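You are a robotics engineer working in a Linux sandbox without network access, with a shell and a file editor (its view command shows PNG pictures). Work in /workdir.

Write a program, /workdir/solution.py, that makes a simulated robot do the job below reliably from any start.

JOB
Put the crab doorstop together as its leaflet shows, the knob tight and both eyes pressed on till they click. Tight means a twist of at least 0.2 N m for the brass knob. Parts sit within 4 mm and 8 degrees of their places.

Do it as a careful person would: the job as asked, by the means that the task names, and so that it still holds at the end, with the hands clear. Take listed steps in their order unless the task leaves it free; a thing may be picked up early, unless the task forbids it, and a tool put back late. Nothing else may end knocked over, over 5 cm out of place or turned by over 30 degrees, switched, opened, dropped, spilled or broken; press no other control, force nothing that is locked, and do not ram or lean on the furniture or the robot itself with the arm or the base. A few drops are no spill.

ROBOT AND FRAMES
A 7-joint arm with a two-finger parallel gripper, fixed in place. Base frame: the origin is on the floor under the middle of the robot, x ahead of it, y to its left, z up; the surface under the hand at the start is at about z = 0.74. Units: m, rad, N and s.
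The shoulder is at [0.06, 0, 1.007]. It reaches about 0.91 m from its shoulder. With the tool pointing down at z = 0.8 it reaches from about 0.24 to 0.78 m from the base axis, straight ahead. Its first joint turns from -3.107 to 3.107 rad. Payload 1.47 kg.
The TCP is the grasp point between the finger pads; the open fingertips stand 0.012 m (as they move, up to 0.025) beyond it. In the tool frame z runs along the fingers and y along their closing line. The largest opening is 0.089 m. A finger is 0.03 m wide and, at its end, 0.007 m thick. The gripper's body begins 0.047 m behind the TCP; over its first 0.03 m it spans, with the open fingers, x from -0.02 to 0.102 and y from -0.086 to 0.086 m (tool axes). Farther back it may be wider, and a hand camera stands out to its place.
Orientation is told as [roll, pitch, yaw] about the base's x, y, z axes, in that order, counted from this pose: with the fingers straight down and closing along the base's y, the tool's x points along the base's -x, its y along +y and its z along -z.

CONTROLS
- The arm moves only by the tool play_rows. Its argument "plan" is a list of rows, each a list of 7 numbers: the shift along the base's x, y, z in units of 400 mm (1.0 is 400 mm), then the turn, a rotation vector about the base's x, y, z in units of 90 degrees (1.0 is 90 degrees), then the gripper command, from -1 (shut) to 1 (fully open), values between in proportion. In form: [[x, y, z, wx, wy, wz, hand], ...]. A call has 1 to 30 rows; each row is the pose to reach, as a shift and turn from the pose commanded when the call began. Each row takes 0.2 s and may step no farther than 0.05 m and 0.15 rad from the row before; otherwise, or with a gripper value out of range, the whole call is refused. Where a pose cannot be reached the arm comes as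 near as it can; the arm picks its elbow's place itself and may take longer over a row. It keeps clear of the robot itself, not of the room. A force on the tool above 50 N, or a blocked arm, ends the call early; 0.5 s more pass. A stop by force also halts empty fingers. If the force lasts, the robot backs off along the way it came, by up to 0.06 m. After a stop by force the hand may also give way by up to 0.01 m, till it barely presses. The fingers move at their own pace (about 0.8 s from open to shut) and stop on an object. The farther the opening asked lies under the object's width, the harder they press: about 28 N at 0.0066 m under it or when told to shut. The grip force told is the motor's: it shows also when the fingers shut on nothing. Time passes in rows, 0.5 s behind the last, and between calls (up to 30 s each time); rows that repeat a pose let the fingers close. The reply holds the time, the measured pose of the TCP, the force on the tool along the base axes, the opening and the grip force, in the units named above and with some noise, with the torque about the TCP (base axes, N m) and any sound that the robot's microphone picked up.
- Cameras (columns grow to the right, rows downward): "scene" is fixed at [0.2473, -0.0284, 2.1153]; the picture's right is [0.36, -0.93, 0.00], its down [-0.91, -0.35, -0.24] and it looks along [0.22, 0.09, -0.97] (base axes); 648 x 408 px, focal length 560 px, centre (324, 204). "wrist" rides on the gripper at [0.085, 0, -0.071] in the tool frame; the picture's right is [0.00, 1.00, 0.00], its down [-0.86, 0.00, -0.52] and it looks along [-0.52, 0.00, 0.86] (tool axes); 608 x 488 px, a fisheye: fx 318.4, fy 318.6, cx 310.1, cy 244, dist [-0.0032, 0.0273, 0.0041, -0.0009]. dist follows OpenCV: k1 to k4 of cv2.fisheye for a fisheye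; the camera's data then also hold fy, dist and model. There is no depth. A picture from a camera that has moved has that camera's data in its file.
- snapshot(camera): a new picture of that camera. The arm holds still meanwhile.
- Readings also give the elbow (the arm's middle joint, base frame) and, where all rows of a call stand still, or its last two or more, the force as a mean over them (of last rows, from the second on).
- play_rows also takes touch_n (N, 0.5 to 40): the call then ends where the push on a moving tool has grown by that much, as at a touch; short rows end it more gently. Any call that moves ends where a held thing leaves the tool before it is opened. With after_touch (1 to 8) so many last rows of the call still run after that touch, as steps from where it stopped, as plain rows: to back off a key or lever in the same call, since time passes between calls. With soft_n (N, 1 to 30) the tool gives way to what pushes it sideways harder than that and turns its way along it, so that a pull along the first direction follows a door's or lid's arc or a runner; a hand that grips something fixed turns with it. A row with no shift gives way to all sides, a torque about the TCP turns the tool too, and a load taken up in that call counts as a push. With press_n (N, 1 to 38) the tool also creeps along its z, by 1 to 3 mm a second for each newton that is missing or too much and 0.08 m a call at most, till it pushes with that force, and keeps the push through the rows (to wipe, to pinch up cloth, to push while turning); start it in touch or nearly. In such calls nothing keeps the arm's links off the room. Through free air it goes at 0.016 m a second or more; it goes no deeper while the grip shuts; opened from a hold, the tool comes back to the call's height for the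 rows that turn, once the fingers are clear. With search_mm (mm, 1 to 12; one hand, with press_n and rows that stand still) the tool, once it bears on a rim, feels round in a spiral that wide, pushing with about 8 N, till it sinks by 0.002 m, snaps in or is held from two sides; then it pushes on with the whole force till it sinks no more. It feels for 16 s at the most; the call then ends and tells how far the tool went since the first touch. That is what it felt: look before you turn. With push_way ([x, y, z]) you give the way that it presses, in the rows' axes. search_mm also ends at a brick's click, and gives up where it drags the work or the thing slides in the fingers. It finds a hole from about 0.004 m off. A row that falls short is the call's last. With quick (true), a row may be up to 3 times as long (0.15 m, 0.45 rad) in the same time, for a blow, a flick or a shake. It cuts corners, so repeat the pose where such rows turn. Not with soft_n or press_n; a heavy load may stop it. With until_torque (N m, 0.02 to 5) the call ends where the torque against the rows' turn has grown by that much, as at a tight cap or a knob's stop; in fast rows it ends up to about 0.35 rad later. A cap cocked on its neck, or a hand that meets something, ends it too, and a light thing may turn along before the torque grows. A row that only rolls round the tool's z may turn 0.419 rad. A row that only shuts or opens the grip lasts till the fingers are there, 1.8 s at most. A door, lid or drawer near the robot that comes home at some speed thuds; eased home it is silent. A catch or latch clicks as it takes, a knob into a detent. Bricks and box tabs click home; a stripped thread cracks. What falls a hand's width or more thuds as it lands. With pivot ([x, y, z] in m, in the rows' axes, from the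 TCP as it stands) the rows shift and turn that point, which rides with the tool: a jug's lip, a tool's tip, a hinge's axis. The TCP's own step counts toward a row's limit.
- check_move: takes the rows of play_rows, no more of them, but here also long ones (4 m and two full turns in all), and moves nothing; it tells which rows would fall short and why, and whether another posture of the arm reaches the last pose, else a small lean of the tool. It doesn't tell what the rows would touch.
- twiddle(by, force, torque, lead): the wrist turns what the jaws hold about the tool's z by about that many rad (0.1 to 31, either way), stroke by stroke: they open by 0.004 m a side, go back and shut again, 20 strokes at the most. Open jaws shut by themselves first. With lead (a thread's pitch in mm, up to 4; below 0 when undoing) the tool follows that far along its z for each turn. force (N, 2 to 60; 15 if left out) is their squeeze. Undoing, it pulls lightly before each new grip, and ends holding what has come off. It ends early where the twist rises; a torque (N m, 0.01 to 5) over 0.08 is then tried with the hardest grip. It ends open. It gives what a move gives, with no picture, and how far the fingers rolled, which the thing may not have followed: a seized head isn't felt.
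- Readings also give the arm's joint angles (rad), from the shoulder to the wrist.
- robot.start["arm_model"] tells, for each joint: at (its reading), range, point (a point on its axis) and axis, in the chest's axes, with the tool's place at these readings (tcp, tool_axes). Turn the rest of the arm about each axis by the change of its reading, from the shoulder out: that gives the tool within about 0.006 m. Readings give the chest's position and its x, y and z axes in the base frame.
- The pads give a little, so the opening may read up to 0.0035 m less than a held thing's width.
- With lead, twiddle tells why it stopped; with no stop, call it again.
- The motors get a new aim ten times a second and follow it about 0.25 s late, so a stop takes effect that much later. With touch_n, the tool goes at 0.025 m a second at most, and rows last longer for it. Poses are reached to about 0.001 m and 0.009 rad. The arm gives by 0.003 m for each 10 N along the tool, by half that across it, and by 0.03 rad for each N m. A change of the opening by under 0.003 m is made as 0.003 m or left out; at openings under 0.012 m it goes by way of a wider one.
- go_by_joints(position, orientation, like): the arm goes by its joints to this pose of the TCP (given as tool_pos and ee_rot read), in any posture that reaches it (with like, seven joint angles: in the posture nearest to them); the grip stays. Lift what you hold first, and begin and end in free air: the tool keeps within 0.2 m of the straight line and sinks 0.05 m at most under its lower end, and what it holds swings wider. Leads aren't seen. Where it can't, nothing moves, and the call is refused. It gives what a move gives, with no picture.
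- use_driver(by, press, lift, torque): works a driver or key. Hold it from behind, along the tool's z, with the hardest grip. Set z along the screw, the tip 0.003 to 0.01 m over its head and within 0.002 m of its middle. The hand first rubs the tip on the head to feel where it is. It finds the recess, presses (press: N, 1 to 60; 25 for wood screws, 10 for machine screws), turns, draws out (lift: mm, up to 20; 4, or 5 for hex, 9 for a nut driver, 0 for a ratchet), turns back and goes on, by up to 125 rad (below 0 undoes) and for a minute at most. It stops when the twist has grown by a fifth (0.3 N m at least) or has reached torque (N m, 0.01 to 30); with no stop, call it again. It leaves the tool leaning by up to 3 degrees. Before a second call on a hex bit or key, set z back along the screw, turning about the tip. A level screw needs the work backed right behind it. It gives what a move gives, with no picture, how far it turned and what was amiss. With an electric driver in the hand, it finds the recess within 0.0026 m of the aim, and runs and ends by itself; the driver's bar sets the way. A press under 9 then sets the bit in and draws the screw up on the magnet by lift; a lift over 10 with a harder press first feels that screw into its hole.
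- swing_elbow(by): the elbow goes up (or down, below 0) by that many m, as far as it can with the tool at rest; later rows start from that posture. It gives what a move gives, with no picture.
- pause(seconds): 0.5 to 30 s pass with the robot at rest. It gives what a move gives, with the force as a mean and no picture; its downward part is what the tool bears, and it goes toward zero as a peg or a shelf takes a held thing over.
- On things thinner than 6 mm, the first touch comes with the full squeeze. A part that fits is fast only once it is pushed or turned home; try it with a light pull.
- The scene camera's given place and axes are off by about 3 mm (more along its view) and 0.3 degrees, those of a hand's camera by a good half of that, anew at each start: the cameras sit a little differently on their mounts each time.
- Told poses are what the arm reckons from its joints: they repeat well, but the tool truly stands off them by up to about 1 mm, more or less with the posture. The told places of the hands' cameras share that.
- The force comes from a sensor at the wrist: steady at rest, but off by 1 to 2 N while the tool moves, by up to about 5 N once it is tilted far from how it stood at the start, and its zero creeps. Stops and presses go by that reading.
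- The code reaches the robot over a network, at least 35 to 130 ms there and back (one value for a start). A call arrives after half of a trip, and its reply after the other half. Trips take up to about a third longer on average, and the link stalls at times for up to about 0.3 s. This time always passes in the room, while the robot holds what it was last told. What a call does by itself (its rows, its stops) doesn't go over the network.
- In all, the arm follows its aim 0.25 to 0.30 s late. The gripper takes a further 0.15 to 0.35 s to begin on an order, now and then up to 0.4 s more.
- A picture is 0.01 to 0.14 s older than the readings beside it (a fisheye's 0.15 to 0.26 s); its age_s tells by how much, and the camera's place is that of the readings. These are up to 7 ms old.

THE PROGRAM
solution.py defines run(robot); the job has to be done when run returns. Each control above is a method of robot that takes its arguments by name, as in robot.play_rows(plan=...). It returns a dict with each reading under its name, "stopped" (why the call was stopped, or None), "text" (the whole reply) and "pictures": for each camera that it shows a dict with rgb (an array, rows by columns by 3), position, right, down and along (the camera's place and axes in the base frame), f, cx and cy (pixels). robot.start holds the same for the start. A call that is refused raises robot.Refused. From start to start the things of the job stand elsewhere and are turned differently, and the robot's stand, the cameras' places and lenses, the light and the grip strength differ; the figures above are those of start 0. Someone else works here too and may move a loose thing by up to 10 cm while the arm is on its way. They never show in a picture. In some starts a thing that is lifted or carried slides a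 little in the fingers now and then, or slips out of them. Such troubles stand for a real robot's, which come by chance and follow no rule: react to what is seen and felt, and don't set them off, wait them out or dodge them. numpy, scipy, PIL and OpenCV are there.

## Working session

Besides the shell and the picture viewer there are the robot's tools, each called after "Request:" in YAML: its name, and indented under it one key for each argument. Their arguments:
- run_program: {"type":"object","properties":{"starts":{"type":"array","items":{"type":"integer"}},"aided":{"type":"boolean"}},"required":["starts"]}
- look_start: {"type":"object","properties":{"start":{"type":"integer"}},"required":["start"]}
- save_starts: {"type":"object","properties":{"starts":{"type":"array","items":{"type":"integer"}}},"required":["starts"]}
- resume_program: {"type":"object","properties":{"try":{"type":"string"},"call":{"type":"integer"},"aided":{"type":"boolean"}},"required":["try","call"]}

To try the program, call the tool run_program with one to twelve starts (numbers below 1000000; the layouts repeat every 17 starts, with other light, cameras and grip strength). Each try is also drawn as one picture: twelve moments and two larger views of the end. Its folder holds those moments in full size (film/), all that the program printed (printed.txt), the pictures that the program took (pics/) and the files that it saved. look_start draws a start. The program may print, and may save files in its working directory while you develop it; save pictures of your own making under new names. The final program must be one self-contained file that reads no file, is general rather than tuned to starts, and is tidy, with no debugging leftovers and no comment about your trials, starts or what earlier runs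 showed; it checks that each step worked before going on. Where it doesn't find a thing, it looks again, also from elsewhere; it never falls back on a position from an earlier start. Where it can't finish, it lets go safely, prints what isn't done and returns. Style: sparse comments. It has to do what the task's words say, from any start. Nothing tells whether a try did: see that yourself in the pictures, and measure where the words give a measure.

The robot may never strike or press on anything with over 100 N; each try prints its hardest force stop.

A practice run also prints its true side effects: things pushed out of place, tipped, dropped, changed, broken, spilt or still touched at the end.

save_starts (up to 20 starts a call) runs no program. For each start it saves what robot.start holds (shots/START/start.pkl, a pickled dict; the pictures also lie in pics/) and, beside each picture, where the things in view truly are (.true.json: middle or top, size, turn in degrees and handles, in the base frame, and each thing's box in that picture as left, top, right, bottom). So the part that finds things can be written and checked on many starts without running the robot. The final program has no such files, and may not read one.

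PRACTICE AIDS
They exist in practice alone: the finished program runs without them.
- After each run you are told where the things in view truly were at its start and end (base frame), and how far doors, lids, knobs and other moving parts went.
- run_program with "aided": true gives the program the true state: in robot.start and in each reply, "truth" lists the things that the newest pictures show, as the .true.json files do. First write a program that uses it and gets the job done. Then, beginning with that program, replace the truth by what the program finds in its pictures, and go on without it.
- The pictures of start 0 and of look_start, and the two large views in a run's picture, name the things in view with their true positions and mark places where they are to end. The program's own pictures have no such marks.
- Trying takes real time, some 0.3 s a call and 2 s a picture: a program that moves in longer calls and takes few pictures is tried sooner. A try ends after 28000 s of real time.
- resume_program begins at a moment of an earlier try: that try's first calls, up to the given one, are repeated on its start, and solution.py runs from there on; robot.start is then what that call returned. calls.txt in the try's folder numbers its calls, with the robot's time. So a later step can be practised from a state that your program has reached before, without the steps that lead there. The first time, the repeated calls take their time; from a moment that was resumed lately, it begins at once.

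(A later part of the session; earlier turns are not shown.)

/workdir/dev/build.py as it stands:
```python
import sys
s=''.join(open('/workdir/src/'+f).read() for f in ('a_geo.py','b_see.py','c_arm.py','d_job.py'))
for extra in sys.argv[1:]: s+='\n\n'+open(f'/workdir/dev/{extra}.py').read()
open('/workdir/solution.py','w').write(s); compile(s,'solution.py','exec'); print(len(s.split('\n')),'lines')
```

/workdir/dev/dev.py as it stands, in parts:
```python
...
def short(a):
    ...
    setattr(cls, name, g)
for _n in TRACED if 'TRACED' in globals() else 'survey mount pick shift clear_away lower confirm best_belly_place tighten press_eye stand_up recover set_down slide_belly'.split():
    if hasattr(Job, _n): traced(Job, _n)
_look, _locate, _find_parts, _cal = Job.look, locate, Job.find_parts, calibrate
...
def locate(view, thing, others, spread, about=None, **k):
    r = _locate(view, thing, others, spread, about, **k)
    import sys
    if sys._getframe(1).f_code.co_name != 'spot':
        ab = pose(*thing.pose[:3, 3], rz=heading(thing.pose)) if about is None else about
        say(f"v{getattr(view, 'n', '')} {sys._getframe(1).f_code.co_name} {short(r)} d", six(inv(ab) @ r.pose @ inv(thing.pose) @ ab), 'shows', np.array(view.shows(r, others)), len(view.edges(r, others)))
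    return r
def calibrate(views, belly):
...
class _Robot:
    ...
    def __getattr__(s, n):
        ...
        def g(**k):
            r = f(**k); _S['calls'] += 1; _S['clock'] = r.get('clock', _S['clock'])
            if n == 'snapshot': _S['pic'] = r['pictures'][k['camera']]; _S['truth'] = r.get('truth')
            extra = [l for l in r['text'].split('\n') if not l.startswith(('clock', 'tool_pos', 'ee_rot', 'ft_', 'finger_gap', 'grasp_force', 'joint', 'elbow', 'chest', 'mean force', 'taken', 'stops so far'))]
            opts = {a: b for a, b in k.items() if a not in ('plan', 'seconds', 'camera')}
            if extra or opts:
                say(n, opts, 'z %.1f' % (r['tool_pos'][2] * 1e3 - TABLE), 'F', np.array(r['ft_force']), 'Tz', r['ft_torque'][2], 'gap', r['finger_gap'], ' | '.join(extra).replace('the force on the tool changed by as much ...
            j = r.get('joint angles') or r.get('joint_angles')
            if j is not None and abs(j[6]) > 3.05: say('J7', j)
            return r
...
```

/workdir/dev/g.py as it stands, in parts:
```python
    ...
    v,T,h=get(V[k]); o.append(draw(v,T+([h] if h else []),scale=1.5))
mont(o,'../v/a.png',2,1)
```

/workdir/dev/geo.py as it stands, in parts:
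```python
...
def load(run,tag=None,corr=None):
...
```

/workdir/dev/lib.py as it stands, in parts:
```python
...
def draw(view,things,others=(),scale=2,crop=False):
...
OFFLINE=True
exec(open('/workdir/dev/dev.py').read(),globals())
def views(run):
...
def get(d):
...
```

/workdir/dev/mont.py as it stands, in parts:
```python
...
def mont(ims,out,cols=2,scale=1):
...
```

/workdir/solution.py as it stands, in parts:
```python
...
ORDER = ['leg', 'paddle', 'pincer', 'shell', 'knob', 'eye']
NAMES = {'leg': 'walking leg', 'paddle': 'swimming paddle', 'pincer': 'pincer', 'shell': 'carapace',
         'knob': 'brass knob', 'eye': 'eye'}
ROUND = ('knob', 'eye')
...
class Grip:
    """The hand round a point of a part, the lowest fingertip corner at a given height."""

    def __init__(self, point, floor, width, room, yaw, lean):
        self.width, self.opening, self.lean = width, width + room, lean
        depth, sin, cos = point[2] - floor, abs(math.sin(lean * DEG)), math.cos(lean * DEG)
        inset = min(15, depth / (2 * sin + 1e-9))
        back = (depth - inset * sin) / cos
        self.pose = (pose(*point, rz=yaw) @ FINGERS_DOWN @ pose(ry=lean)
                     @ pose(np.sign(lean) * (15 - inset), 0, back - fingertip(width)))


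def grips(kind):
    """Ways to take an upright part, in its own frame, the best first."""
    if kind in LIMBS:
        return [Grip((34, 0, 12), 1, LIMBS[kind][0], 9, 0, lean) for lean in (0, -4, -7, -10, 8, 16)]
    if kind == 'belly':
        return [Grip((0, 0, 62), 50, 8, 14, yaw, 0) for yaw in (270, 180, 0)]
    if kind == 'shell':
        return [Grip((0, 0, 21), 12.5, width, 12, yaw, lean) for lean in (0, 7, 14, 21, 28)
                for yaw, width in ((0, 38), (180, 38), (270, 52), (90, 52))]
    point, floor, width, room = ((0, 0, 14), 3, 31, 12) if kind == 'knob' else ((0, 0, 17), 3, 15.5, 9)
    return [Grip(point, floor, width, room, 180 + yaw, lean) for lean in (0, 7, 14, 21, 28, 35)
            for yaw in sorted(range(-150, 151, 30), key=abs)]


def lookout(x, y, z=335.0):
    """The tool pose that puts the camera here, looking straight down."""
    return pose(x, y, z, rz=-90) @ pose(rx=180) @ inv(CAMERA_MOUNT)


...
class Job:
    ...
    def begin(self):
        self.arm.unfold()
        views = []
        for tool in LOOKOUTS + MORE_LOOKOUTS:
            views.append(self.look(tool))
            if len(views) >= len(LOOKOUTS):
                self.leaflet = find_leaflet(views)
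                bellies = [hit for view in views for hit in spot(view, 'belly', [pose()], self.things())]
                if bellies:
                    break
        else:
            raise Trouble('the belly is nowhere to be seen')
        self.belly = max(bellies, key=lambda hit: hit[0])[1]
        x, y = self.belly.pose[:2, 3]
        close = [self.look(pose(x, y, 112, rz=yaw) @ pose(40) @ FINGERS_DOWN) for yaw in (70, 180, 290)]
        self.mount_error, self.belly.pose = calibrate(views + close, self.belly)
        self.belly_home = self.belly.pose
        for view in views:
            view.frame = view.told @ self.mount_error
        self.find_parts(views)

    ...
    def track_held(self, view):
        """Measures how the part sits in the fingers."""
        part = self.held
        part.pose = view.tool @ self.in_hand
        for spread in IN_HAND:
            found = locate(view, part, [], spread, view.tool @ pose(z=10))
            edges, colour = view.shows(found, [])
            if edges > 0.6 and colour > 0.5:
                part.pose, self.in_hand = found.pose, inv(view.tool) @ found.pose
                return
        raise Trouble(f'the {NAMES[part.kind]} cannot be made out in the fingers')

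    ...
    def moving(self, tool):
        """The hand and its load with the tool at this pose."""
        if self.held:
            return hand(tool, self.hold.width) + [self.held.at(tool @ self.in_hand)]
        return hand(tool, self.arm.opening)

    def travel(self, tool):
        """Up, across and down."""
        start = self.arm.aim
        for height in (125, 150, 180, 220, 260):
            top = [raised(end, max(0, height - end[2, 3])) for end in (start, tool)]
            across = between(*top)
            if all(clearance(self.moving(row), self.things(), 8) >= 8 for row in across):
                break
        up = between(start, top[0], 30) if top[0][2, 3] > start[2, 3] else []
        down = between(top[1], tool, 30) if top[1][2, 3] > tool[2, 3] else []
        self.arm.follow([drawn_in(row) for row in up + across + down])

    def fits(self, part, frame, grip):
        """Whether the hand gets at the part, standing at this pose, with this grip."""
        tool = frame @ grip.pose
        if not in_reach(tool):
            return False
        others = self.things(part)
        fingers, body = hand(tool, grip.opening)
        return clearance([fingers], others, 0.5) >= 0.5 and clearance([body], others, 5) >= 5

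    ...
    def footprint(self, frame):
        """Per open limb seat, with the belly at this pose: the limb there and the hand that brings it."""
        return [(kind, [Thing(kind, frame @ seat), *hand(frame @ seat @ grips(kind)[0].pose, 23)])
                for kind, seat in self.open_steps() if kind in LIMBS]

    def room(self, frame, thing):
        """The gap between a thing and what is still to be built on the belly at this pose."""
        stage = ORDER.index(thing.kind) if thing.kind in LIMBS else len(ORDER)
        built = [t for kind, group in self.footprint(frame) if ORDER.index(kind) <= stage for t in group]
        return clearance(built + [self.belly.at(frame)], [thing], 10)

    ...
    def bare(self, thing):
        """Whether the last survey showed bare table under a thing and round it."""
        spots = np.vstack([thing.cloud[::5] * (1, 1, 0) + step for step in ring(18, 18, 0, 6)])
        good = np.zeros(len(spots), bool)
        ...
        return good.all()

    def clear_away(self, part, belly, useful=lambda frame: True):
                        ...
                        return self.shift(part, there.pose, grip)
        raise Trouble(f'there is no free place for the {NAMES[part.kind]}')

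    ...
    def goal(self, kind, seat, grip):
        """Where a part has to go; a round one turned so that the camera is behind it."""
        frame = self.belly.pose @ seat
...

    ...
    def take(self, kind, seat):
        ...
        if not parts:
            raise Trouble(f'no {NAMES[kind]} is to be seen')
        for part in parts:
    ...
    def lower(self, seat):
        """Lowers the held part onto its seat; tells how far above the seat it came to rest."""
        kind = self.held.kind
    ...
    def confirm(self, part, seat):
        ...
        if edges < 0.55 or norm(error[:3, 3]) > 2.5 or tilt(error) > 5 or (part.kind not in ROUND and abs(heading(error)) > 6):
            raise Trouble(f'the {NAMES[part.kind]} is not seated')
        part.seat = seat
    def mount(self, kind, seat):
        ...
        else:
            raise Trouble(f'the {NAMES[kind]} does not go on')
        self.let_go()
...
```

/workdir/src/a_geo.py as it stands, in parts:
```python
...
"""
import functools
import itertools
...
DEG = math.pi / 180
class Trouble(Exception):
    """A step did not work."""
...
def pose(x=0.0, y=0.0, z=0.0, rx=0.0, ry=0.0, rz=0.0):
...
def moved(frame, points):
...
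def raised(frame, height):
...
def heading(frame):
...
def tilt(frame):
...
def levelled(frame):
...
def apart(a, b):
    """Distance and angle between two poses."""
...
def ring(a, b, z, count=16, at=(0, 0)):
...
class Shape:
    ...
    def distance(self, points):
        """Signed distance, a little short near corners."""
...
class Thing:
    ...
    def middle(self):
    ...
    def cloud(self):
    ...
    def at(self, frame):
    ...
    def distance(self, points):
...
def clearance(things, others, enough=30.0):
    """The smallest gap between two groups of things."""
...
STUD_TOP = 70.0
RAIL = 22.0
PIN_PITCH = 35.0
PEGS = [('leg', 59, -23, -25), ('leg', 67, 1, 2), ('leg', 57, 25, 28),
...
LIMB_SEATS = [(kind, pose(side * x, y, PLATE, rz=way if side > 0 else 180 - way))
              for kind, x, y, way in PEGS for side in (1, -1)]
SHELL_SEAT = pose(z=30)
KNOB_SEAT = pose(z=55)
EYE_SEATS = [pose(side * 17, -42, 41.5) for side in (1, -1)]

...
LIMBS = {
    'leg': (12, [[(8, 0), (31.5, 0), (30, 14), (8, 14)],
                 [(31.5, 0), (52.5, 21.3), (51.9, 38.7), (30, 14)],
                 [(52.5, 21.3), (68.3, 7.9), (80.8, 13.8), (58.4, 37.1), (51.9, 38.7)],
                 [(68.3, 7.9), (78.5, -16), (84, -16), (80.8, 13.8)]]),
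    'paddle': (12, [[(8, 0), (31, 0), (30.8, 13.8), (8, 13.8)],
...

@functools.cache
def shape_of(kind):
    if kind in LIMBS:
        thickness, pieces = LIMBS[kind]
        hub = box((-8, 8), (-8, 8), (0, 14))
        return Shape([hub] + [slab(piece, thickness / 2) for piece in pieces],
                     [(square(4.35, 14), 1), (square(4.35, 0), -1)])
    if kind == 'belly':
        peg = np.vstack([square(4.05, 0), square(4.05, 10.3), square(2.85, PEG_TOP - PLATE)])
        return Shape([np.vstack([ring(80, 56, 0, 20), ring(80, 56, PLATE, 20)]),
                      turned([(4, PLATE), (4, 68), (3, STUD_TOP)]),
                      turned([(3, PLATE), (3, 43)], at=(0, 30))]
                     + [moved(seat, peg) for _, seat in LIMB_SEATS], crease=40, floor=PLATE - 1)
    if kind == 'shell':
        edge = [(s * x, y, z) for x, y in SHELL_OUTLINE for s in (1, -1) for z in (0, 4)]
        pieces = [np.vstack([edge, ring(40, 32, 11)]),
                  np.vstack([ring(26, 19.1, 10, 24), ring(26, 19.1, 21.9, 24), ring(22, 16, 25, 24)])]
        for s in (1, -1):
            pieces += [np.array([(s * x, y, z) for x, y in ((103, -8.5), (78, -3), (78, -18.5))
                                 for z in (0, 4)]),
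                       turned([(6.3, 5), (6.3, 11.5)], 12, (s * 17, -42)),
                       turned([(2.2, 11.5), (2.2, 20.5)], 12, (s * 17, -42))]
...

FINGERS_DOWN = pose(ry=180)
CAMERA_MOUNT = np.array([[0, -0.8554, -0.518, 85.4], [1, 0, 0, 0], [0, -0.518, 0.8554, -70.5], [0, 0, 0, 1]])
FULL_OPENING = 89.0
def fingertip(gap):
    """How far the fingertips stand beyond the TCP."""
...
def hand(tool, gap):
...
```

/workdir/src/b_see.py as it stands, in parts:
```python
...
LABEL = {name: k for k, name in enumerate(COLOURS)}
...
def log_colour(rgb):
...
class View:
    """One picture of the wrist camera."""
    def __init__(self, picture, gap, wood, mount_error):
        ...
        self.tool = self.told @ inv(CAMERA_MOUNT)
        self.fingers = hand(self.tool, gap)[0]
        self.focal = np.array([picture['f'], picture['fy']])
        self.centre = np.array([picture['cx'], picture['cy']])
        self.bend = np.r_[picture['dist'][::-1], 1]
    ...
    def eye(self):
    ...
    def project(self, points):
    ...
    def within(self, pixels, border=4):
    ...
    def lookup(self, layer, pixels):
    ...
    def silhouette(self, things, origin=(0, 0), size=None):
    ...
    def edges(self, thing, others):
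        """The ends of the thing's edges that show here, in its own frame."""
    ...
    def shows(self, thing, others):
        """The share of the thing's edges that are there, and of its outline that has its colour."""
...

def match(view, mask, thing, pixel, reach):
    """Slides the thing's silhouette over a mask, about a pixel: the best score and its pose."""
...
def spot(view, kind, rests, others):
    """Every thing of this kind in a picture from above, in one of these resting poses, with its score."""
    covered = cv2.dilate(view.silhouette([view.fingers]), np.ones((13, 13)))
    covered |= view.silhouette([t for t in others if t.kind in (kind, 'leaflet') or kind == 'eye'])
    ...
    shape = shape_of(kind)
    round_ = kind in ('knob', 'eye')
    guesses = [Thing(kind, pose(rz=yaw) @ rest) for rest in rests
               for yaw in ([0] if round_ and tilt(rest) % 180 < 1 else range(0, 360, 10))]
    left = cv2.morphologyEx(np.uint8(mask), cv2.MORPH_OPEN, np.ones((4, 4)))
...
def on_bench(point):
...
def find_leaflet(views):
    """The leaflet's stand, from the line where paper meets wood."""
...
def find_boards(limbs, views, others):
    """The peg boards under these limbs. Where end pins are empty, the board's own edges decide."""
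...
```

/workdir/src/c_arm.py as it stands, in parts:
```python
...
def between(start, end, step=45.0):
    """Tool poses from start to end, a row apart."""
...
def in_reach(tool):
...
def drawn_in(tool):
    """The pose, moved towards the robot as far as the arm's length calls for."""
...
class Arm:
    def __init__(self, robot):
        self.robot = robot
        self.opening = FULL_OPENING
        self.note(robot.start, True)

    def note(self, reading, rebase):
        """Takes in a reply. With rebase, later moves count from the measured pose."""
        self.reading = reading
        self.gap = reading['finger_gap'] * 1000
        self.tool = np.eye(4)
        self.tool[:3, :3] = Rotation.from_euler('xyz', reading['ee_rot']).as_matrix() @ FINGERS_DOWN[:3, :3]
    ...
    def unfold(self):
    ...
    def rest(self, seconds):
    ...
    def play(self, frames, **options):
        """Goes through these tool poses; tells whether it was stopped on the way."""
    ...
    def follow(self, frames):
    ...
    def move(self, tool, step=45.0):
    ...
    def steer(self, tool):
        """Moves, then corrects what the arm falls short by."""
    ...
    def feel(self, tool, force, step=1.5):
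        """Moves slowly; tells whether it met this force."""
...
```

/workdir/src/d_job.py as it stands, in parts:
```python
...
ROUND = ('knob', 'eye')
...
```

```bash
cd /workdir
cd dev; cat > t3.py <<'E'
exec(open("lib.py").read())
ims=[]
for run,ks in (('008',(-2,-1)),('009',(0,1)),('010',(0,2,4,6,8))):
    V=views(run)
    for k in ks:
        v,things,held=get(V[k]); 
        for kind in ('belly','shell'):
            a=[t for t in things if t.kind==kind and abs(t.pose[0,3]-720)<5]
            if not a: continue
            a=a[0]; others=[t for t in things if t is not a]+([held] if held else [])
            r=_locate(v,a,others,(1.5,1.5,.4,.01,.01,1))
            print(run,k,kind,short(a),short(r),np.round(v.shows(r,others),2),len(v.edges(r,others)))
        if (run,k) in (('008',-2),('009',1),('010',2),('010',4)): ims.append(draw(v,[r]+([held] if held else []),[t for t in others if t is not held],1))
mont(ims,'../v/a.png',2,1)
E
python t3.py; tail -22 ../runs/008_start2/trace.txt | cut -c1-200
```

```text
008 -2 belly belly[719.6,37.9,0.1,-0.0,0.0,-90.2] belly[719.6,37.9,0.1,-0.0,0.0,-90.2] [0. 0.] 0
008 -1 belly belly[719.6,37.9,0.1,-0.0,0.0,-90.2] belly[719.3,38.4,0.2,-0.0,0.0,-90.9] [0.82 0.  ] 39
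008 -1 shell shell[720.1,38.1,30.5,-0.1,-0.1,-90.7] shell[719.9,38.2,30.3,-0.1,-0.1,-90.6] [0.87 0.83] 176
009 0 belly belly[719.6,37.9,0.1,-0.0,0.0,-90.2] belly[719.6,37.9,0.1,-0.0,0.0,-90.2] [0. 0.] 0
009 0 shell shell[720.1,38.1,30.5,-0.1,-0.1,-90.7] shell[720.1,38.1,30.5,-0.1,-0.1,-90.7] [0. 0.] 0
009 1 belly belly[719.6,37.9,0.1,-0.0,0.0,-90.2] belly[721.2,37.5,0.1,-0.0,0.0,-90.5] [0.78 0.  ] 37
009 1 shell shell[720.1,38.1,30.5,-0.1,-0.1,-90.7] shell[719.9,37.8,30.3,-0.1,-0.1,-90.7] [0.85 0.87] 130
010 0 belly belly[719.6,37.9,0.1,-0.0,0.0,-90.2] belly[720.5,38.4,0.1,-0.0,0.0,-90.1] [0.8 0. ] 15
010 0 shell shell[720.1,38.1,30.5,-0.1,-0.1,-90.7] shell[719.9,38.2,30.0,-0.1,-0.1,-90.7] [0.93 0.85] 117
010 2 belly belly[719.6,37.9,0.1,-0.0,0.0,-90.2] belly[720.1,36.9,0.1,-0.0,0.0,-90.5] [0.83 0.  ] 12
010 2 shell shell[720.1,38.1,30.5,-0.1,-0.1,-90.7] shell[719.6,37.8,30.0,-0.1,-0.1,-90.5] [0.91 0.89] 124
010 4 belly belly[719.6,37.9,0.1,-0.0,0.0,-90.2] belly[720.0,37.0,0.1,-0.0,0.0,-90.5] [0.82 0.  ] 11
010 4 shell shell[720.1,38.1,30.5,-0.1,-0.1,-90.7] shell[719.5,37.7,30.0,-0.1,-0.1,-90.4] [0.91 0.92] 113
010 6 belly belly[719.6,37.9,0.1,-0.0,0.0,-90.2] belly[719.6,38.0,0.2,-0.0,0.0,-90.2] [1. 0.] 9
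010 6 shell shell[720.1,38.1,30.5,-0.1,-0.1,-90.7] shell[719.7,37.9,30.1,-0.1,-0.1,-90.4] [0.89 0.9 ] 92
010 8 belly belly[719.6,37.9,0.1,-0.0,0.0,-90.2] belly[720.2,38.3,0.1,-0.0,0.0,-90.2] [0.85 0.  ] 13
010 8 shell shell[720.1,38.1,30.5,-0.1,-0.1,-90.7] shell[720.0,38.0,30.2,-0.1,-0.1,-90.4] [0.91 0.92] 88
[202   319]  pick pincer[639.1,306.0,22.0,0.0,-0.0,170.8] grip(w14,lean0,yaw0)
[205   324]   v35 pick pincer[638.8,305.8,21.9,0.0,-0.0,171.1] d [ 0.29  0.29 -0.11 -0.   -0.    0.29] shows [0.78 0.89] 23
[209   331]   play_rows {'touch_n': 6} z 46.3 F [-0.1  0.2 -0.4] Tz 0.01 gap 0.0237 
[210   332]  lower [-34.0,-40.0,16.0,-0.0,-0.0,-118.0]
[213   337]   v36 track_held pincer[679.5,71.5,44.2,0.3,0.1,151.8] d [ 0.29  0.28  0.86  0.01 -0.11 -0.15] shows [0.85 0.74] 33
[213   337]   v36 track_belly belly[719.6,37.9,0.1,-0.0,0.0,-90.2] d [ 0.41 -0.31  0.14 -0.    0.   -0.07] shows [0.97 0.76] 68
[215   341]   play_rows {'touch_n': 5} z 40.9 F [-1.4  0.   1.6] Tz 0.0 gap 0.014 
[215   341]   -> -0.37
[217   344]  confirm pincer[679.8,72.1,15.8,-0.4,-0.2,151.7] [-34.0,-40.0,16.0,-0.0,-0.0,-118.0]
[219   345]   v37 confirm pincer[679.1,72.4,15.8,-0.4,-1.6,151.1] d [ 0.71  0.09  0.03 -0.97 -0.21 -0.64] shows [0.84 0.86] 38
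[219   345] mount shell [0.0,0.0,30.0,0.0,0.0,0.0]
[219   345]  pick shell[764.1,328.7,0.0,-0.0,0.0,-92.6] grip(w52,lean21,yaw-90)
[222   350]   v38 pick shell[764.0,328.8,0.5,-0.0,-0.1,-92.6] d [-0.12 -0.13  0.48  0.02 -0.04  0.03] shows [0.82 0.89] 190
[226   357]   play_rows {'touch_n': 6} z 37.7 F [-0.1  0.  -0.5] Tz 0.01 gap 0.0637 
[227   359]  lower [0.0,0.0,30.0,0.0,0.0,0.0]
[230   363]   v39 track_held shell[719.8,38.0,85.9,0.2,-0.2,-90.1] d [ 0.38 -0.05  0.16 -0.08 -0.01  0.01] shows [0.87 0.84] 193
[234   371]   play_rows {'touch_n': 5} z 78.9 F [-0.1  0.  -4.6] Tz 0.01 gap 0.052 
[235   374]   play_rows {'touch_n': 5} z 67.7 F [ 0.   0.  -2.1] Tz 0.01 gap 0.052 
[235   374]   -> 0.32
[237   377]  confirm shell[720.1,38.1,30.5,-0.1,-0.1,-90.7] [0.0,0.0,30.0,0.0,0.0,0.0]
[239   378]   v40 confirm shell[719.9,38.2,30.3,0.1,-0.0,-90.7] d [-0.02 -0.22 -0.15  0.04  0.16  0.04] shows [0.87 0.87] 175
[239   378] cpu 16
```

View /workdir/v/a.png

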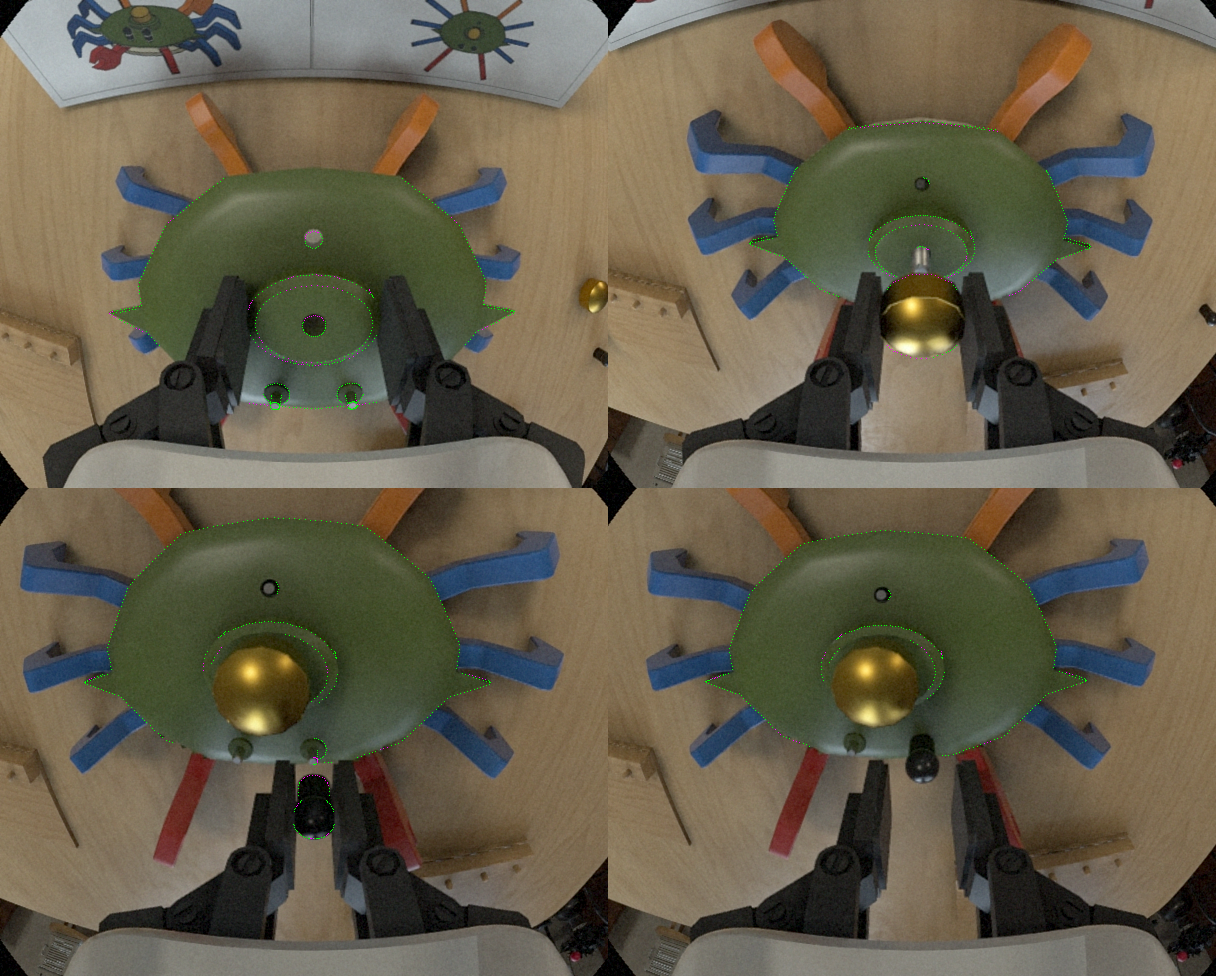

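```bash
cd /workdir; cp -r src src_ctx2; python - <<'E'
import re
p='src/a_geo.py'; s=open(p).read()
s=s.replace("EYE_SEATS = [pose(side * 17, -42, 41.5) for side in (1, -1)]","EYE_SEATS = [pose(side * 17, -42, 42.8) for side in (1, -1)]\nROUND = ('knob', 'eye')")
s=s.replace('''FINGERS_DOWN = pose(ry=180)''','''@functools.cache
def rests(kind):
    """The poses in which a part can lie still on the table, the most upright first."""
    shape = shape_of(kind)
    corners = np.vstack(shape.corners)
    points = np.random.default_rng(0).uniform(corners.min(0), corners.max(0), (20000, 3))
    centre = points[shape.distance(points) < 0].mean(0)
    planes = ConvexHull(corners).equations
    found = []
    for plane in sorted(planes, key=lambda plane: plane[2]):
        foot = centre - plane[:3] * (plane[:3] @ centre + plane[3])
        frame = pose(z=-plane[3])
        frame[:3, :3] = Rotation.align_vectors([(0, 0, -1)], [plane[:3]])[0].as_matrix()
        known = any(abs(tilt(frame) - tilt(old)) < 12 if kind in ROUND else frame[2, :3] @ old[2, :3] > 0.98
                    for old in found)
        if not known and (planes[:, :3] @ foot + planes[:, 3]).max() < 0.01:
            found.append(frame)
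    return found


FINGERS_DOWN = pose(ry=180)''')
open(p,'w').write(s)
E
cd dev; cat > t4.py <<'E'
exec(open("lib.py").read())
for k in ('leg','paddle','pincer','shell','knob','eye'):
    shape=shape_of(k); c=np.vstack(shape.corners); P=np.random.default_rng(0).uniform(c.min(0),c.max(0),(100000,3)); I=shape.distance(P)<0
    print(k,P[I].mean(0),I.mean()*np.prod(np.ptp(c,axis=0))/1000)
    for r in rests(k): print('   ',r[2].round(2),round(tilt(r)),'com h',moved(r,P[I].mean(0))[2].round(1))
E
python t4.py
```

```text
leg [41.34 -0.01 12.28] 20.250377600000004
    [0.18 0.   0.98 1.46] 10 com h 21.0
    [1. 0. 0. 8.] 90 com h 49.3
    [-0.03  1.   -0.    8.26] 90 com h 7.1
    [-0.03 -1.   -0.    8.26] 90 com h 7.1
    [-0.72  0.   -0.69 67.81] 134 com h 29.5
    [ 0.38  0.   -0.92 15.99] 158 com h 20.4
paddle [44.49 -0.01  6.85] 26.506130904
    [0.27 0.   0.96 2.13] 15 com h 20.6
    [-0.8   0.    0.6  63.72] 53 com h 32.1
    [-0.03  1.    0.    8.22] 90 com h 7.0
    [-0.03 -1.    0.    8.22] 90 com h 7.0
    [1. 0. 0. 8.] 90 com h 52.5
    [-0.98  0.   -0.2  79.95] 101 com h 35.0
    [ 0.24  0.   -0.97 15.49] 166 com h 19.4
pincer [52.47 -0.01 11.64] 45.1929760128
    [ 0.  0.  1. 16.] 0 com h 27.6
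    [-0.4   0.    0.92 38.34] 23 com h 28.1
    [-0.01  1.    0.    8.08] 90 com h 7.5
    [-0.01 -1.    0.    8.08] 90 com h 7.5
    [1. 0. 0. 8.] 90 com h 60.5
    [ -0.99   0.    -0.14 104.75] 98 com h 51.2
    [ 0.4   0.   -0.92 16.04] 156 com h 26.5
shell [-0.1  -0.7   6.37] 144.24724095
    [ 0.  0.  1. -0.] 0 com h 6.4
    [-0.  0. -1. 25.] 180 com h 18.6
knob [ 0.02 -0.03 11.41] 13.830853701686864
    [ 0.  0.  1. -0.] 0 com h 11.4
    [-0.87  0.5  -0.   15.45] 90 com h 15.4
    [-0.08 -0.05 -1.   22.99] 175 com h 11.6
eye [-0.   -0.01 12.55] 3.045379084891713
    [0. 0. 1. 0.] 0 com h 12.6
    [0.7  0.7  0.11 5.86] 84 com h 7.2
    [-0.    0.   -1.   24.83] 180 com h 12.3
```

```bash
cd /workdir; python - <<'E'
import re
p='src/a_geo.py'; s=open(p).read()
a=s.index("@functools.cache\ndef rests"); b=s.index("FINGERS_DOWN = pose(ry=180)")
s=s[:a]+s[b:]
s=s.replace('''

@functools.cache
def shape_of''','''
# How a part can rest on the table, the upright pose first.
ON_ITS_SIDE = [pose(z=8.2, ry=1.4) @ pose(rx=side * 90) for side in (1, -1)]
RESTS = {'leg': [pose(z=1.5, ry=-10.5), *ON_ITS_SIDE], 'paddle': [pose(z=2.1, ry=-15.4), *ON_ITS_SIDE],
         'pincer': [pose(z=16), *ON_ITS_SIDE], 'shell': [pose(), pose(z=25, rx=180)],
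         'knob': [pose(), pose(z=15.5, rx=90)], 'eye': [pose(), pose(z=5.9, rx=84)]}


@functools.cache
def shape_of''')
open(p,'w').write(s)

p='src/b_see.py'; s=open(p).read()
s=s.replace("        self.fingers = hand(self.tool, gap)[0]\n","        self.fingers = hand(self.tool, gap)[0]\n        self.load = []\n")
s=s.replace("covered = cv2.dilate(view.silhouette([view.fingers]), np.ones((13, 13)))","covered = cv2.dilate(view.silhouette([view.fingers, *view.load]), np.ones((13, 13)))")
s=s.replace("    round_ = kind in ('knob', 'eye')\n","").replace("if round_ and","if kind in ROUND and")
s=s.replace('''def match(view''','''def recognise(view, thing, others, spreads, about=None):
    """The thing as this picture has it, sought ever more widely; None if it is not there."""
    merit, best = 0.5, None
    for spread in spreads:
        found = locate(view, thing, others, spread, about)
        edges, colour = view.shows(found, others)
        if colour > 0.35 and edges > merit + 0.08:
            merit, best = edges, found
        if merit > 0.75:
            break
    return best


def match(view''')
open(p,'w').write(s)

p='src/c_arm.py'; s=open(p).read()
s=s.replace("""        self.opening = FULL_OPENING
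        self.note(robot.start, True)""","""        self.opening = FULL_OPENING
        self.sounds = ''
        self.note(robot.start, True)""")
s=s.replace("""        self.reading = reading
""","""        self.reading = reading
        self.sounds += str(reading.get('heard', ''))
""")
s+='''
    def press(self, force):
        """Pushes straight down, yielding sideways so that nothing jams."""
        self.play([self.aim] * 12, press_n=force, soft_n=1, push_way=[0, 0, -1])
        self.aim = self.tool

    def twist(self, angle, torque):
        """Screws what is between the fingers; tells whether it reached the torque."""
        self.note(self.robot.twiddle(by=angle, lead=math.copysign(THREAD_PITCH, angle), torque=torque), True)
        self.opening = self.gap
        return 'rose to the torque' in self.reading['text']
'''
open(p,'w').write(s)
p='src/a_geo.py'; s=open(p).read()
s=s.replace("RAIL = 22.0\n","THREAD_PITCH = 1.25\nRAIL = 22.0\n")
open(p,'w').write(s)
E
cat > src/d_job.py <<'E'


# ---------------------------------------------------------------- grips

STEPS = LIMB_SEATS + [('shell', SHELL_SEAT), ('knob', KNOB_SEAT)] + [('eye', seat) for seat in EYE_SEATS]
ORDER = ['leg', 'paddle', 'pincer', 'shell', 'knob', 'eye']
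NAMES = {'leg': 'walking leg', 'paddle': 'swimming paddle', 'pincer': 'pincer', 'shell': 'carapace',
         'knob': 'brass knob', 'eye': 'eye', 'belly': 'belly'}
# How far above its seat a part first meets its peg, stud or pin, and how high it may come to rest on it.
ENTRY = {'leg': 13, 'paddle': 13, 'pincer': 13, 'shell': 40, 'knob': 15, 'eye': 8}
LANDING = {'leg': 2, 'paddle': 2, 'pincer': 2, 'shell': 2, 'knob': 10, 'eye': 4.5}
KNOB_TORQUE = 0.3

# How widely a pose is sought: x, y, z and the three turns.
ON_TABLE = [(2.5, 2.5, 0.3, 0.1, 0.1, 2), (5, 5, 4, 3, 6, 5)]
IN_HAND = [(1, 0.5, 0.5, 0.2, 0.2, 0.4), (5, 0.5, 5, 0.4, 8, 0.4), (8, 0.5, 8, 0.4, 20, 0.4)]
ON_SEAT = [(1, 1, 1, 1.5, 1.5, 2), (4, 4, 5, 5, 5, 5)]
CRAB = [(1.5, 1.5, 0.4, 0.01, 0.01, 1), (6, 6, 0.4, 0.01, 0.01, 5)]


class Grip:
    """The hand round a point of a part, the lowest fingertip corner at a given height."""

    def __init__(self, point, floor, width, room, yaw, lean):
        self.width, self.opening, self.lean = width, width + room, lean
        depth, sin, cos = point[2] - floor, abs(math.sin(lean * DEG)), math.cos(lean * DEG)
        inset = min(15, depth / (2 * sin + 1e-9))
        back = (depth - inset * sin) / cos
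        self.pose = (pose(*point, rz=yaw) @ FINGERS_DOWN @ pose(ry=lean)
                     @ pose(np.sign(lean) * (15 - inset), 0, back - fingertip(width)))


@functools.cache
def grips(kind):
    """Ways to take an upright part, in its own frame, the best first."""
    if kind in LIMBS:
        return [Grip((34, 0, 12), 1, LIMBS[kind][0], 9, 0, lean) for lean in (0, -4, -7, -10, 8, 16, 24)]
    if kind == 'belly':
        return [Grip((0, 0, 60), 47, 8, 14, yaw, 0) for yaw in (270, 180, 0)]
    if kind == 'shell':
        return [Grip((0, 0, 21), 12.5, width, 12, yaw, lean) for lean in (0, 7, 14, 21, 28, 35)
                for yaw, width in ((0, 38), (180, 38), (270, 52), (90, 52))]
    point, floor, width, room = ((0, 0, 14), 4.5, 31, 12) if kind == 'knob' else ((0, 0, 17), 3, 15.5, 9)
    return [Grip(point, floor, width, room, 180 + yaw, lean) for lean in (0, 7, 14, 21, 28, 35, 42)
            for yaw in sorted(range(-150, 151, 30), key=abs)]


def lookout(x, y, z=335.0):
    """The tool pose that puts the camera here, looking straight down."""
    return pose(x, y, z, rz=-90) @ pose(rx=180) @ inv(CAMERA_MOUNT)


LOOKOUTS = [lookout(586, y) for y in (-200, 40, 280)]
MORE_LOOKOUTS = [lookout(*place) for place in ((680, -230, 290), (480, -120, 300), (480, 130, 300),
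                                               (560, 380, 300), (680, 240, 290), (690, 0, 300))]


# ---------------------------------------------------------------- the job

class Job:
    def __init__(self, robot):
        self.arm = Arm(robot)
        self.wood = None
        self.mount_error = np.eye(4)
        self.belly = self.belly_home = self.leaflet = None
        self.held = self.in_hand = self.hold = None
        self.parts, self.boards, self.overview = [], [], []

    def things(self, *without):
        every = [self.belly, self.leaflet, *self.boards, *self.parts]
        return [t for t in every if t and t is not self.held and t not in without]

    def loose(self):
        return [part for part in self.parts if part.seat is None and part is not self.held]

    def fitted(self):
        return [part for part in self.parts if part.seat is not None]

    def open_steps(self):
        return [(kind, seat) for kind, seat in STEPS if not any(part.seat is seat for part in self.parts)]

    # ------------------------------------------------------------ looking

    def look(self, tool=None):
        if tool is not None:
            self.travel(tool)
        self.arm.rest(0.8)
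        picture = self.arm.robot.snapshot(camera='wrist')['pictures']['wrist']
        if self.wood is None:
            self.wood = np.median(log_colour(picture['rgb'])[60:290, 150:460, :2], (0, 1))
        view = View(picture, self.arm.gap, self.wood, self.mount_error)
        if self.held:
            view.load = [self.held.at(view.tool @ self.in_hand)]
        return view

    def begin(self):
        """Finds the belly, calibrates the camera on it and finds the parts."""
        views = []
        for tool in LOOKOUTS + MORE_LOOKOUTS:
            views.append(self.look(tool))
            if len(views) >= len(LOOKOUTS):
                self.leaflet = find_leaflet(views)
                bellies = [hit for view in views for hit in spot(view, 'belly', [pose()], self.things())]
                if bellies:
                    break
        else:
            raise Trouble('the belly is nowhere to be seen')
        belly = max(bellies, key=lambda hit: hit[0])[1]
        x, y = belly.pose[:2, 3]
        close = [self.look(pose(x, y, 112, rz=yaw) @ pose(40) @ FINGERS_DOWN) for yaw in (70, 180, 290)]
        error, belly.pose = calibrate(views + close, belly)
        for view in views + close:
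            view.frame = view.told @ error
        if any(view.shows(belly, [])[0] < 0.6 for view in close):
            raise Trouble('the belly has moved')
        self.mount_error, self.belly, self.belly_home = error, belly, belly.pose
        self.find_parts(views)

    def survey(self):
        views = [self.look(tool) for tool in LOOKOUTS]
        self.leaflet = find_leaflet(views) or self.leaflet
        self.find_crab(views)
        self.find_parts(views)

    def find_crab(self, views):
        view = min(views, key=lambda view: norm(view.eye - self.belly.middle))
        anchor = self.anchor()
        try:
            self.track_crab(view)
        except Trouble:
            hits = [hit for view in views for hit in spot(view, anchor.kind, [pose(z=anchor.pose[2, 3])], [])]
            if not hits:
                raise
            self.put_crab(max(hits, key=lambda hit: hit[0])[1].pose @ inv(anchor.pose))
            view = min(views, key=lambda view: norm(view.eye - self.belly.middle))
        for part in self.fitted():
            edges, colour = view.shows(part, self.things(part) + view.load)
            if 0 < edges < 0.5 and colour < 0.3:
                self.parts.remove(part)

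    def find_parts(self, views):
        first = not self.overview
        known, self.parts = self.loose(), [part for part in self.parts if part not in self.loose()]
        for part in known:
            view = min(views, key=lambda view: norm(view.eye - part.middle))
            others = [t for t in known if t is not part] + self.things() + view.load
            found = locate(view, part, others, (1, 1, 0.01, 0.01, 0.01, 0.5))
            edges, colour = view.shows(found, others)
            if edges > 0.7 and colour > 0.5:
                self.parts.append(part)
        spare = list(MORE_LOOKOUTS)
        fresh = views
        while True:
            for kind in ORDER:
                usual = [pose(z=RAIL if kind in LIMBS else 0)]
                if first:
                    self.find_kind(kind, fresh, usual)
                self.find_kind(kind, fresh, RESTS[kind] + usual * (kind in LIMBS))
            if len(self.parts) == len(STEPS) or not spare:
                break
            fresh = [self.look(spare.pop(0))]
            views = views + fresh
        self.overview = [(view, (view.labels == LABEL['wood']) | (cv2.dilate(view.silhouette(
            self.things(self.leaflet, *self.boards)), np.ones((9, 9))) > 0)) for view in views]
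        boards = find_boards([p for p in self.loose() if p.kind in LIMBS], views, self.parts)
        self.boards += [board for board in boards if clearance([board], self.boards) > 0]

    def find_kind(self, kind, views, rests):
        missing = sum(k == kind for k, _ in STEPS) - sum(part.kind == kind for part in self.parts)
        if not missing:
            return
        hits = [(merit - norm(thing.middle - view.eye) / 2000, thing)
                for view in views for merit, thing in spot(view, kind, rests, self.things(*self.boards))]
        for _, thing in sorted(hits, key=lambda hit: -hit[0]):
            twin = any(norm(thing.middle - part.middle) < 10 for part in self.things())
            if missing and not twin and clearance([thing], self.things(*self.boards)) > -3:
                self.parts.append(thing)
                missing -= 1

    def anchor(self):
        """The part by which the crab is best seen."""
        return next((part for part in self.fitted() if part.kind == 'shell'), self.belly)

    def put_crab(self, change):
        for part in [self.belly, *self.fitted()]:
            part.pose = change @ part.pose

    def track_crab(self, view):
        anchor = self.anchor()
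        height = SHELL_SEAT[2, 3] * (anchor is not self.belly)
        found = recognise(view, anchor.at(raised(levelled(anchor.pose), height)), self.things(anchor) + view.load, CRAB)
        if not found:
            raise Trouble('the crab is not where it was')
        self.put_crab(found.pose @ inv(anchor.pose))

    def track_held(self, view):
        """Measures how the part sits in the fingers."""
        self.check_hold()
        found = recognise(view, view.load[0], [], IN_HAND, view.tool @ pose(z=10))
        if not found:
            raise Trouble(f'the {NAMES[self.held.kind]} cannot be made out in the fingers')
        self.held.pose, self.in_hand, view.load = found.pose, inv(view.tool) @ found.pose, [found]

    # ------------------------------------------------------------ handling

    def check_hold(self):
        if self.arm.gap < 3:
            raise Trouble(f'the {NAMES[self.held.kind]} has slipped from the fingers')

    def moving(self, tool):
        """The hand and its load with the tool at this pose."""
        if self.held:
            return hand(tool, self.hold.width) + [self.held.at(tool @ self.in_hand)]
        return hand(tool, self.arm.opening)

    def travel(self, tool):
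        """Up, across and down."""
        start = self.arm.aim
        for height in (125, 150, 180, 220, 260):
            top = [raised(end, max(0, height - end[2, 3])) for end in (start, tool)]
            across = between(*top)
            if all(clearance(self.moving(row), self.things(), 8) >= 8 for row in across):
                break
        up = between(start, top[0], 30) if top[0][2, 3] > start[2, 3] else []
        down = between(top[1], tool, 30) if top[1][2, 3] > tool[2, 3] else []
        self.arm.follow([drawn_in(row) for row in up + across + down])

    def fits(self, part, frame, grip):
        """Whether the hand gets at the part, standing at this pose, with this grip."""
        tool = frame @ grip.pose
        if not in_reach(tool):
            return False
        others = self.things(part)
        fingers, body = hand(tool, grip.opening)
        return clearance([fingers], others, 0.5) >= 0.5 and clearance([body], others, 5) >= 5

    def pick(self, part, grip):
        name = NAMES[part.kind]
        self.arm.opening = grip.opening
        clear = 55 if part.kind in LIMBS else 42
        view = self.look(raised(part.pose @ grip.pose, clear))
        found = recognise(view, part, self.things(part), ON_TABLE[:1 if part.kind in ROUND else 2])
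        if not found:
            raise Trouble(f'the {name} is not where it was')
        part.pose = found.pose
        tool = part.pose @ grip.pose
        self.arm.steer(raised(tool, clear - 6))
        if self.arm.feel(tool, 6, 5):
            raise Trouble(f'the fingers met something at the {name}')
        self.arm.grip(0)
        if abs(self.arm.gap - grip.width) > 2.5:
            self.arm.grip(grip.opening)
            raise Trouble(f'the fingers did not get the {name}')
        self.held, self.hold = part, grip
        self.in_hand = inv(self.arm.tool) @ part.pose
        self.in_hand[1, 3] = inv(grip.pose)[1, 3]

    def let_go(self):
        self.held.pose = self.arm.tool @ self.in_hand
        self.arm.grip(self.hold.opening)
        self.held = None
        self.arm.move(raised(self.arm.aim, 40), 15)

    def set_down(self, frame):
        """Stands the held part on the table."""
        view = self.look(raised(frame @ inv(self.in_hand), 25))
        self.check_hold()
        with contextlib.suppress(Trouble):
            self.track_held(view)
        if self.held.kind in ROUND:
            frame = frame @ pose(rz=heading(inv(frame) @ self.held.pose))
        tool = frame @ inv(self.in_hand)
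        self.arm.feel(raised(tool, -1.5), 4, 3)
        self.let_go()

    # ------------------------------------------------------------ making room

    def footprint(self, frame):
        """Per open limb seat, with the belly at this pose: the limb there and the hand that brings it."""
        return [(kind, [Thing(kind, frame @ seat), *hand(frame @ seat @ grips(kind)[0].pose, 23)])
                for kind, seat in self.open_steps() if kind in LIMBS]

    def room(self, frame, thing):
        """The gap between a thing and what is still to be built on the belly at this pose."""
        stage = ORDER.index(thing.kind) if thing.kind in LIMBS else len(ORDER)
        built = [t for kind, group in self.footprint(frame) if ORDER.index(kind) <= stage for t in group]
        return clearance(built + [self.belly.at(frame)], [thing], 10)

    def best_belly_place(self):
        fixed = [t for t in self.things(self.belly) if t.kind not in ('shell', *ROUND)]
        movable = [t for t in self.loose() if t not in fixed]
        shifts = sorted(itertools.product(range(-45, 46, 5), repeat=2), key=norm)
        best = math.inf, None
        for shift in shifts:
            frame = pose(*shift) @ self.belly.pose
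            cost = any(shift) * 0.7 + norm(shift) / 40
            if cost < best[0] and (not any(shift) or apart(frame, self.belly_home)[0] < 43):
                cost += sum(2 * max(0, 5 - self.room(frame, t)) for t in fixed)
                if cost < best[0]:
                    cost += sum(self.room(frame, t) < 5 for t in movable)
                    best = min(best, (cost, frame), key=lambda option: option[0])
        return best[1]

    def bare(self, thing):
        """Whether the last survey showed bare table under a thing and round it."""
        spots = np.vstack([thing.cloud[::5] * (1, 1, 0) + step for step in ring(18, 18, 0, 6)])
        good = np.zeros(len(spots), bool)
        for view, accounted in self.overview:
            pixels = view.project(spots)
            good |= view.within(pixels) & view.lookup(accounted, pixels)
        return good.all()

    def free_place(self, part, ways, belly):
        """The nearest free place from which the part can go on, and one of these grips that gets it there."""
        others = self.things(part)
        steps = sorted(itertools.product(range(-360, 361, 12), repeat=2), key=norm)
        turns = (0, 180 - heading(part.pose)) if part.kind in LIMBS else (0,)
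        onward = self.seat_grips(part)
        for step, turn in itertools.product(steps, turns):
            there = part.at(pose(*part.pose[:2, 3] + step, rz=heading(part.pose) + turn) @ RESTS[part.kind][0])
            if (380 < there.middle[0] and on_bench(there.middle) and clearance([there], others, 12) >= 12
                    and self.bare(there) and self.room(belly, there) >= 10
                    and any(self.fits(part, there.pose, grip) for grip in onward)):
                for grip in ways:
                    if self.fits(part, there.pose, grip):
                        return there.pose, grip
        raise Trouble(f'there is no free place for the {NAMES[part.kind]}')

    def shift(self, part, belly):
        ways = [grip for grip in grips(part.kind) if self.fits(part, part.pose, grip)]
        if not ways:
            raise Trouble(f'the hand cannot get at the {NAMES[part.kind]}')
        frame, grip = self.free_place(part, ways, belly)
        self.pick(part, grip)
        self.set_down(frame)

    def slide_belly(self, frame):
        self.pick(self.belly, next(g for g in grips('belly') if self.fits(self.belly, self.belly.pose, g)))
        self.arm.move(pose(*(frame - self.belly.pose)[:2, 3]) @ self.arm.aim, 4)
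        self.let_go()
        self.track_crab(self.look())

    def make_room(self):
        frame = self.belly.pose if self.fitted() else self.best_belly_place()
        for part in self.loose():
            if part.kind not in LIMBS and self.room(frame, part) < 5:
                self.shift(part, frame)
        if apart(frame, self.belly.pose)[0] > 1:
            self.slide_belly(frame)

    # ------------------------------------------------------------ assembling

    def goal(self, kind, seat, grip):
        """Where a part has to go; a round one turned so that the camera is behind it."""
        frame = self.belly.pose @ seat
        if kind == 'eye' and self.anchor() is not self.belly:
            frame = self.anchor().pose @ inv(SHELL_SEAT) @ seat
        if kind in ROUND:
            frame = frame @ pose(rz=-90 - heading(grip.pose @ FINGERS_DOWN))
        return frame

    def seat_grips(self, part, seats=None):
        """The grips with which the part can be put on one of its open seats."""
        seats = seats or [seat for kind, seat in self.open_steps() if kind == part.kind]
        return [grip for grip in grips(part.kind) if not (part.kind == 'knob' and grip.lean)
                and any(self.fits(part, self.goal(part.kind, seat, grip), grip) for seat in seats)]

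    def take(self, kind):
        """Picks up the part that has the fewest seats within reach, and tells its seat."""
        parts = [part for part in self.loose() if part.kind == kind]
        if not parts:
            raise Trouble(f'no {NAMES[kind]} is to be seen')
        seats = [(seat, self.seat_grips(parts[0], [seat])) for k, seat in self.open_steps() if k == kind]
        plans = []
        for part in parts:
            ways = [grip for grip in grips(kind) if tilt(part.pose) < 30 and self.fits(part, part.pose, grip)]
            options = [(seat, grip) for seat, onward in seats for grip in [g for g in ways if g in onward][:1]]
            plans += [((len(options), abs(grip.lean), norm(part.middle - (self.belly.pose @ seat)[:3, 3])), part, seat, grip)
                      for seat, grip in options]
        if not plans:
            self.shift(parts[0], self.belly.pose)
            return self.take(kind)
        _, part, seat, grip = min(plans, key=lambda plan: plan[0])
        self.pick(part, grip)
        return seat

    def lower(self, seat):
        """Lowers the held part onto its seat; tells how far above the seat it came to rest."""
        kind = self.held.kind
        view = self.look(raised(self.goal(kind, seat, self.hold), ENTRY[kind] + 16) @ inv(self.in_hand))
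        self.track_held(view)
        if kind != 'shell':
            self.track_crab(view)
        elif np.median([view.shows(limb, view.load)[1] for limb in self.fitted()]) < 0.3:
            raise Trouble('the crab is not where it was')
        goal = self.goal(kind, seat, self.hold)
        if kind in ROUND:
            goal = goal @ pose(rz=heading(inv(goal) @ self.held.pose))
        tool = goal @ inv(self.in_hand)
        self.arm.steer(raised(tool, ENTRY[kind] + 3))
        self.arm.sounds = ''
        self.arm.feel(raised(tool, -1.5), 5)
        self.check_hold()
        return (self.arm.tool @ self.in_hand)[2, 3] - goal[2, 3]

    def tighten(self):
        """Screws the knob down till it is tight on the carapace."""
        start = self.arm.tool[2, 3]
        tight = self.arm.twist(31, KNOB_TORQUE) or self.arm.twist(20, KNOB_TORQUE)
        if not tight or start - self.arm.tool[2, 3] < 4:
            self.arm.twist(-31, 1)
            self.arm.grip(0)
            raise Trouble('the brass knob does not run on its thread')

    def press_home(self):
        for force in (14, 22, 30, 38):
            if 'snap' not in self.arm.sounds:
                self.arm.press(force)
        self.arm.press(1)
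        if 'snap' not in self.arm.sounds.rpartition('pop')[2]:
            raise Trouble('the eye does not click')

    def confirm(self, part, seat):
        found = recognise(self.look(), part, self.things(part), ON_SEAT)
        error = inv(self.belly.pose @ seat) @ found.pose if found else None
        if not found or norm(error[:3, 3]) > 3.5 or tilt(error) > 6 or (part.kind not in ROUND and abs(heading(error)) > 6):
            raise Trouble(f'the {NAMES[part.kind]} is not seated')
        part.pose, part.seat = found.pose, seat

    def mount(self, kind):
        self.make_room()
        seat = self.take(kind)
        part = self.held
        for _ in range(3):
            if self.lower(seat) < LANDING[kind]:
                break
            self.arm.move(raised(self.arm.aim, 16), 8)
        else:
            raise Trouble(f'the {NAMES[kind]} does not go on')
        if kind == 'knob':
            self.tighten()
        if kind == 'eye':
            self.press_home()
        self.let_go()
        if kind in ROUND:
            part.pose = self.goal(kind, seat, self.hold)
        self.confirm(part, seat)

    def withdraw(self):
        """Straight up from whatever the hand is at; a part that has got away is struck off."""
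        self.arm.rest(0.5)
        if self.held and (self.arm.gap < 3 or self.held is self.belly):
            if self.held in self.parts:
                self.parts.remove(self.held)
            self.held = None
            self.arm.grip(max(self.arm.gap + 10, 20))
        if self.arm.aim[2, 3] < 150:
            self.arm.play([drawn_in(row) for row in between(self.arm.aim, raised(self.arm.aim, 150 - self.arm.aim[2, 3]), 15)])
        if not self.held:
            self.arm.grip(FULL_OPENING)

    def recover(self):
        self.withdraw()
        if not self.belly:
            return self.begin()
        self.survey()
        if self.held:
            self.set_down(self.free_place(self.held, [self.hold], self.belly.pose)[0])

    def assemble(self):
        self.arm.unfold()
        troubles, fresh = [], False
        while len(troubles) < 6:
            try:
                if not fresh:
                    self.recover()
                    fresh = True
                if not self.open_steps():
                    return
                self.mount(self.open_steps()[0][0])
                troubles, fresh = [], bool(self.open_steps())
            except Trouble as trouble:
                troubles.append(trouble)
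                fresh = False
        raise troubles[-1]


def run(robot):
    job = Job(robot)
    try:
        job.assemble()
        print('The crab doorstop is together.')
    except (Trouble, robot.Refused) as trouble:
        print(f'Stopped: {trouble}. Not fitted:', ', '.join(NAMES[kind] for kind, _ in job.open_steps()))
E
sed -i 's/^import functools/import contextlib\nimport functools/' src/a_geo.py
python - <<'E'
p='/workdir/dev/dev.py'; s=open(p).read()
s=s.replace("'survey mount pick shift clear_away lower confirm best_belly_place tighten press_eye stand_up recover set_down slide_belly'","'begin survey mount pick shift lower confirm best_belly_place tighten press_home stand_up recover set_down slide_belly'")
s=s.replace("if sys._getframe(1).f_code.co_name != 'spot':","who = sys._getframe(1).f_code.co_name\n    if who == 'recognise': who = sys._getframe(2).f_code.co_name\n    if who not in ('spot', 'find_parts'):").replace("{sys._getframe(1).f_code.co_name}","{who}")
s=s.replace("            if extra or opts:\n","            if n == 'pause' and not extra: return r\n            if extra or opts:\n")
open(p,'w').write(s)
E
python dev/build.py dev; python -m pyflakes solution.py 2>&1 | head; grep -n "stops so far" dev/dev.py | cut -c1-80
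```

```text
1319 lines
python3.13: No module named pyflakes
63:            extra = [l for l in r['text'].split('\n') if not l.startswith(('c
```

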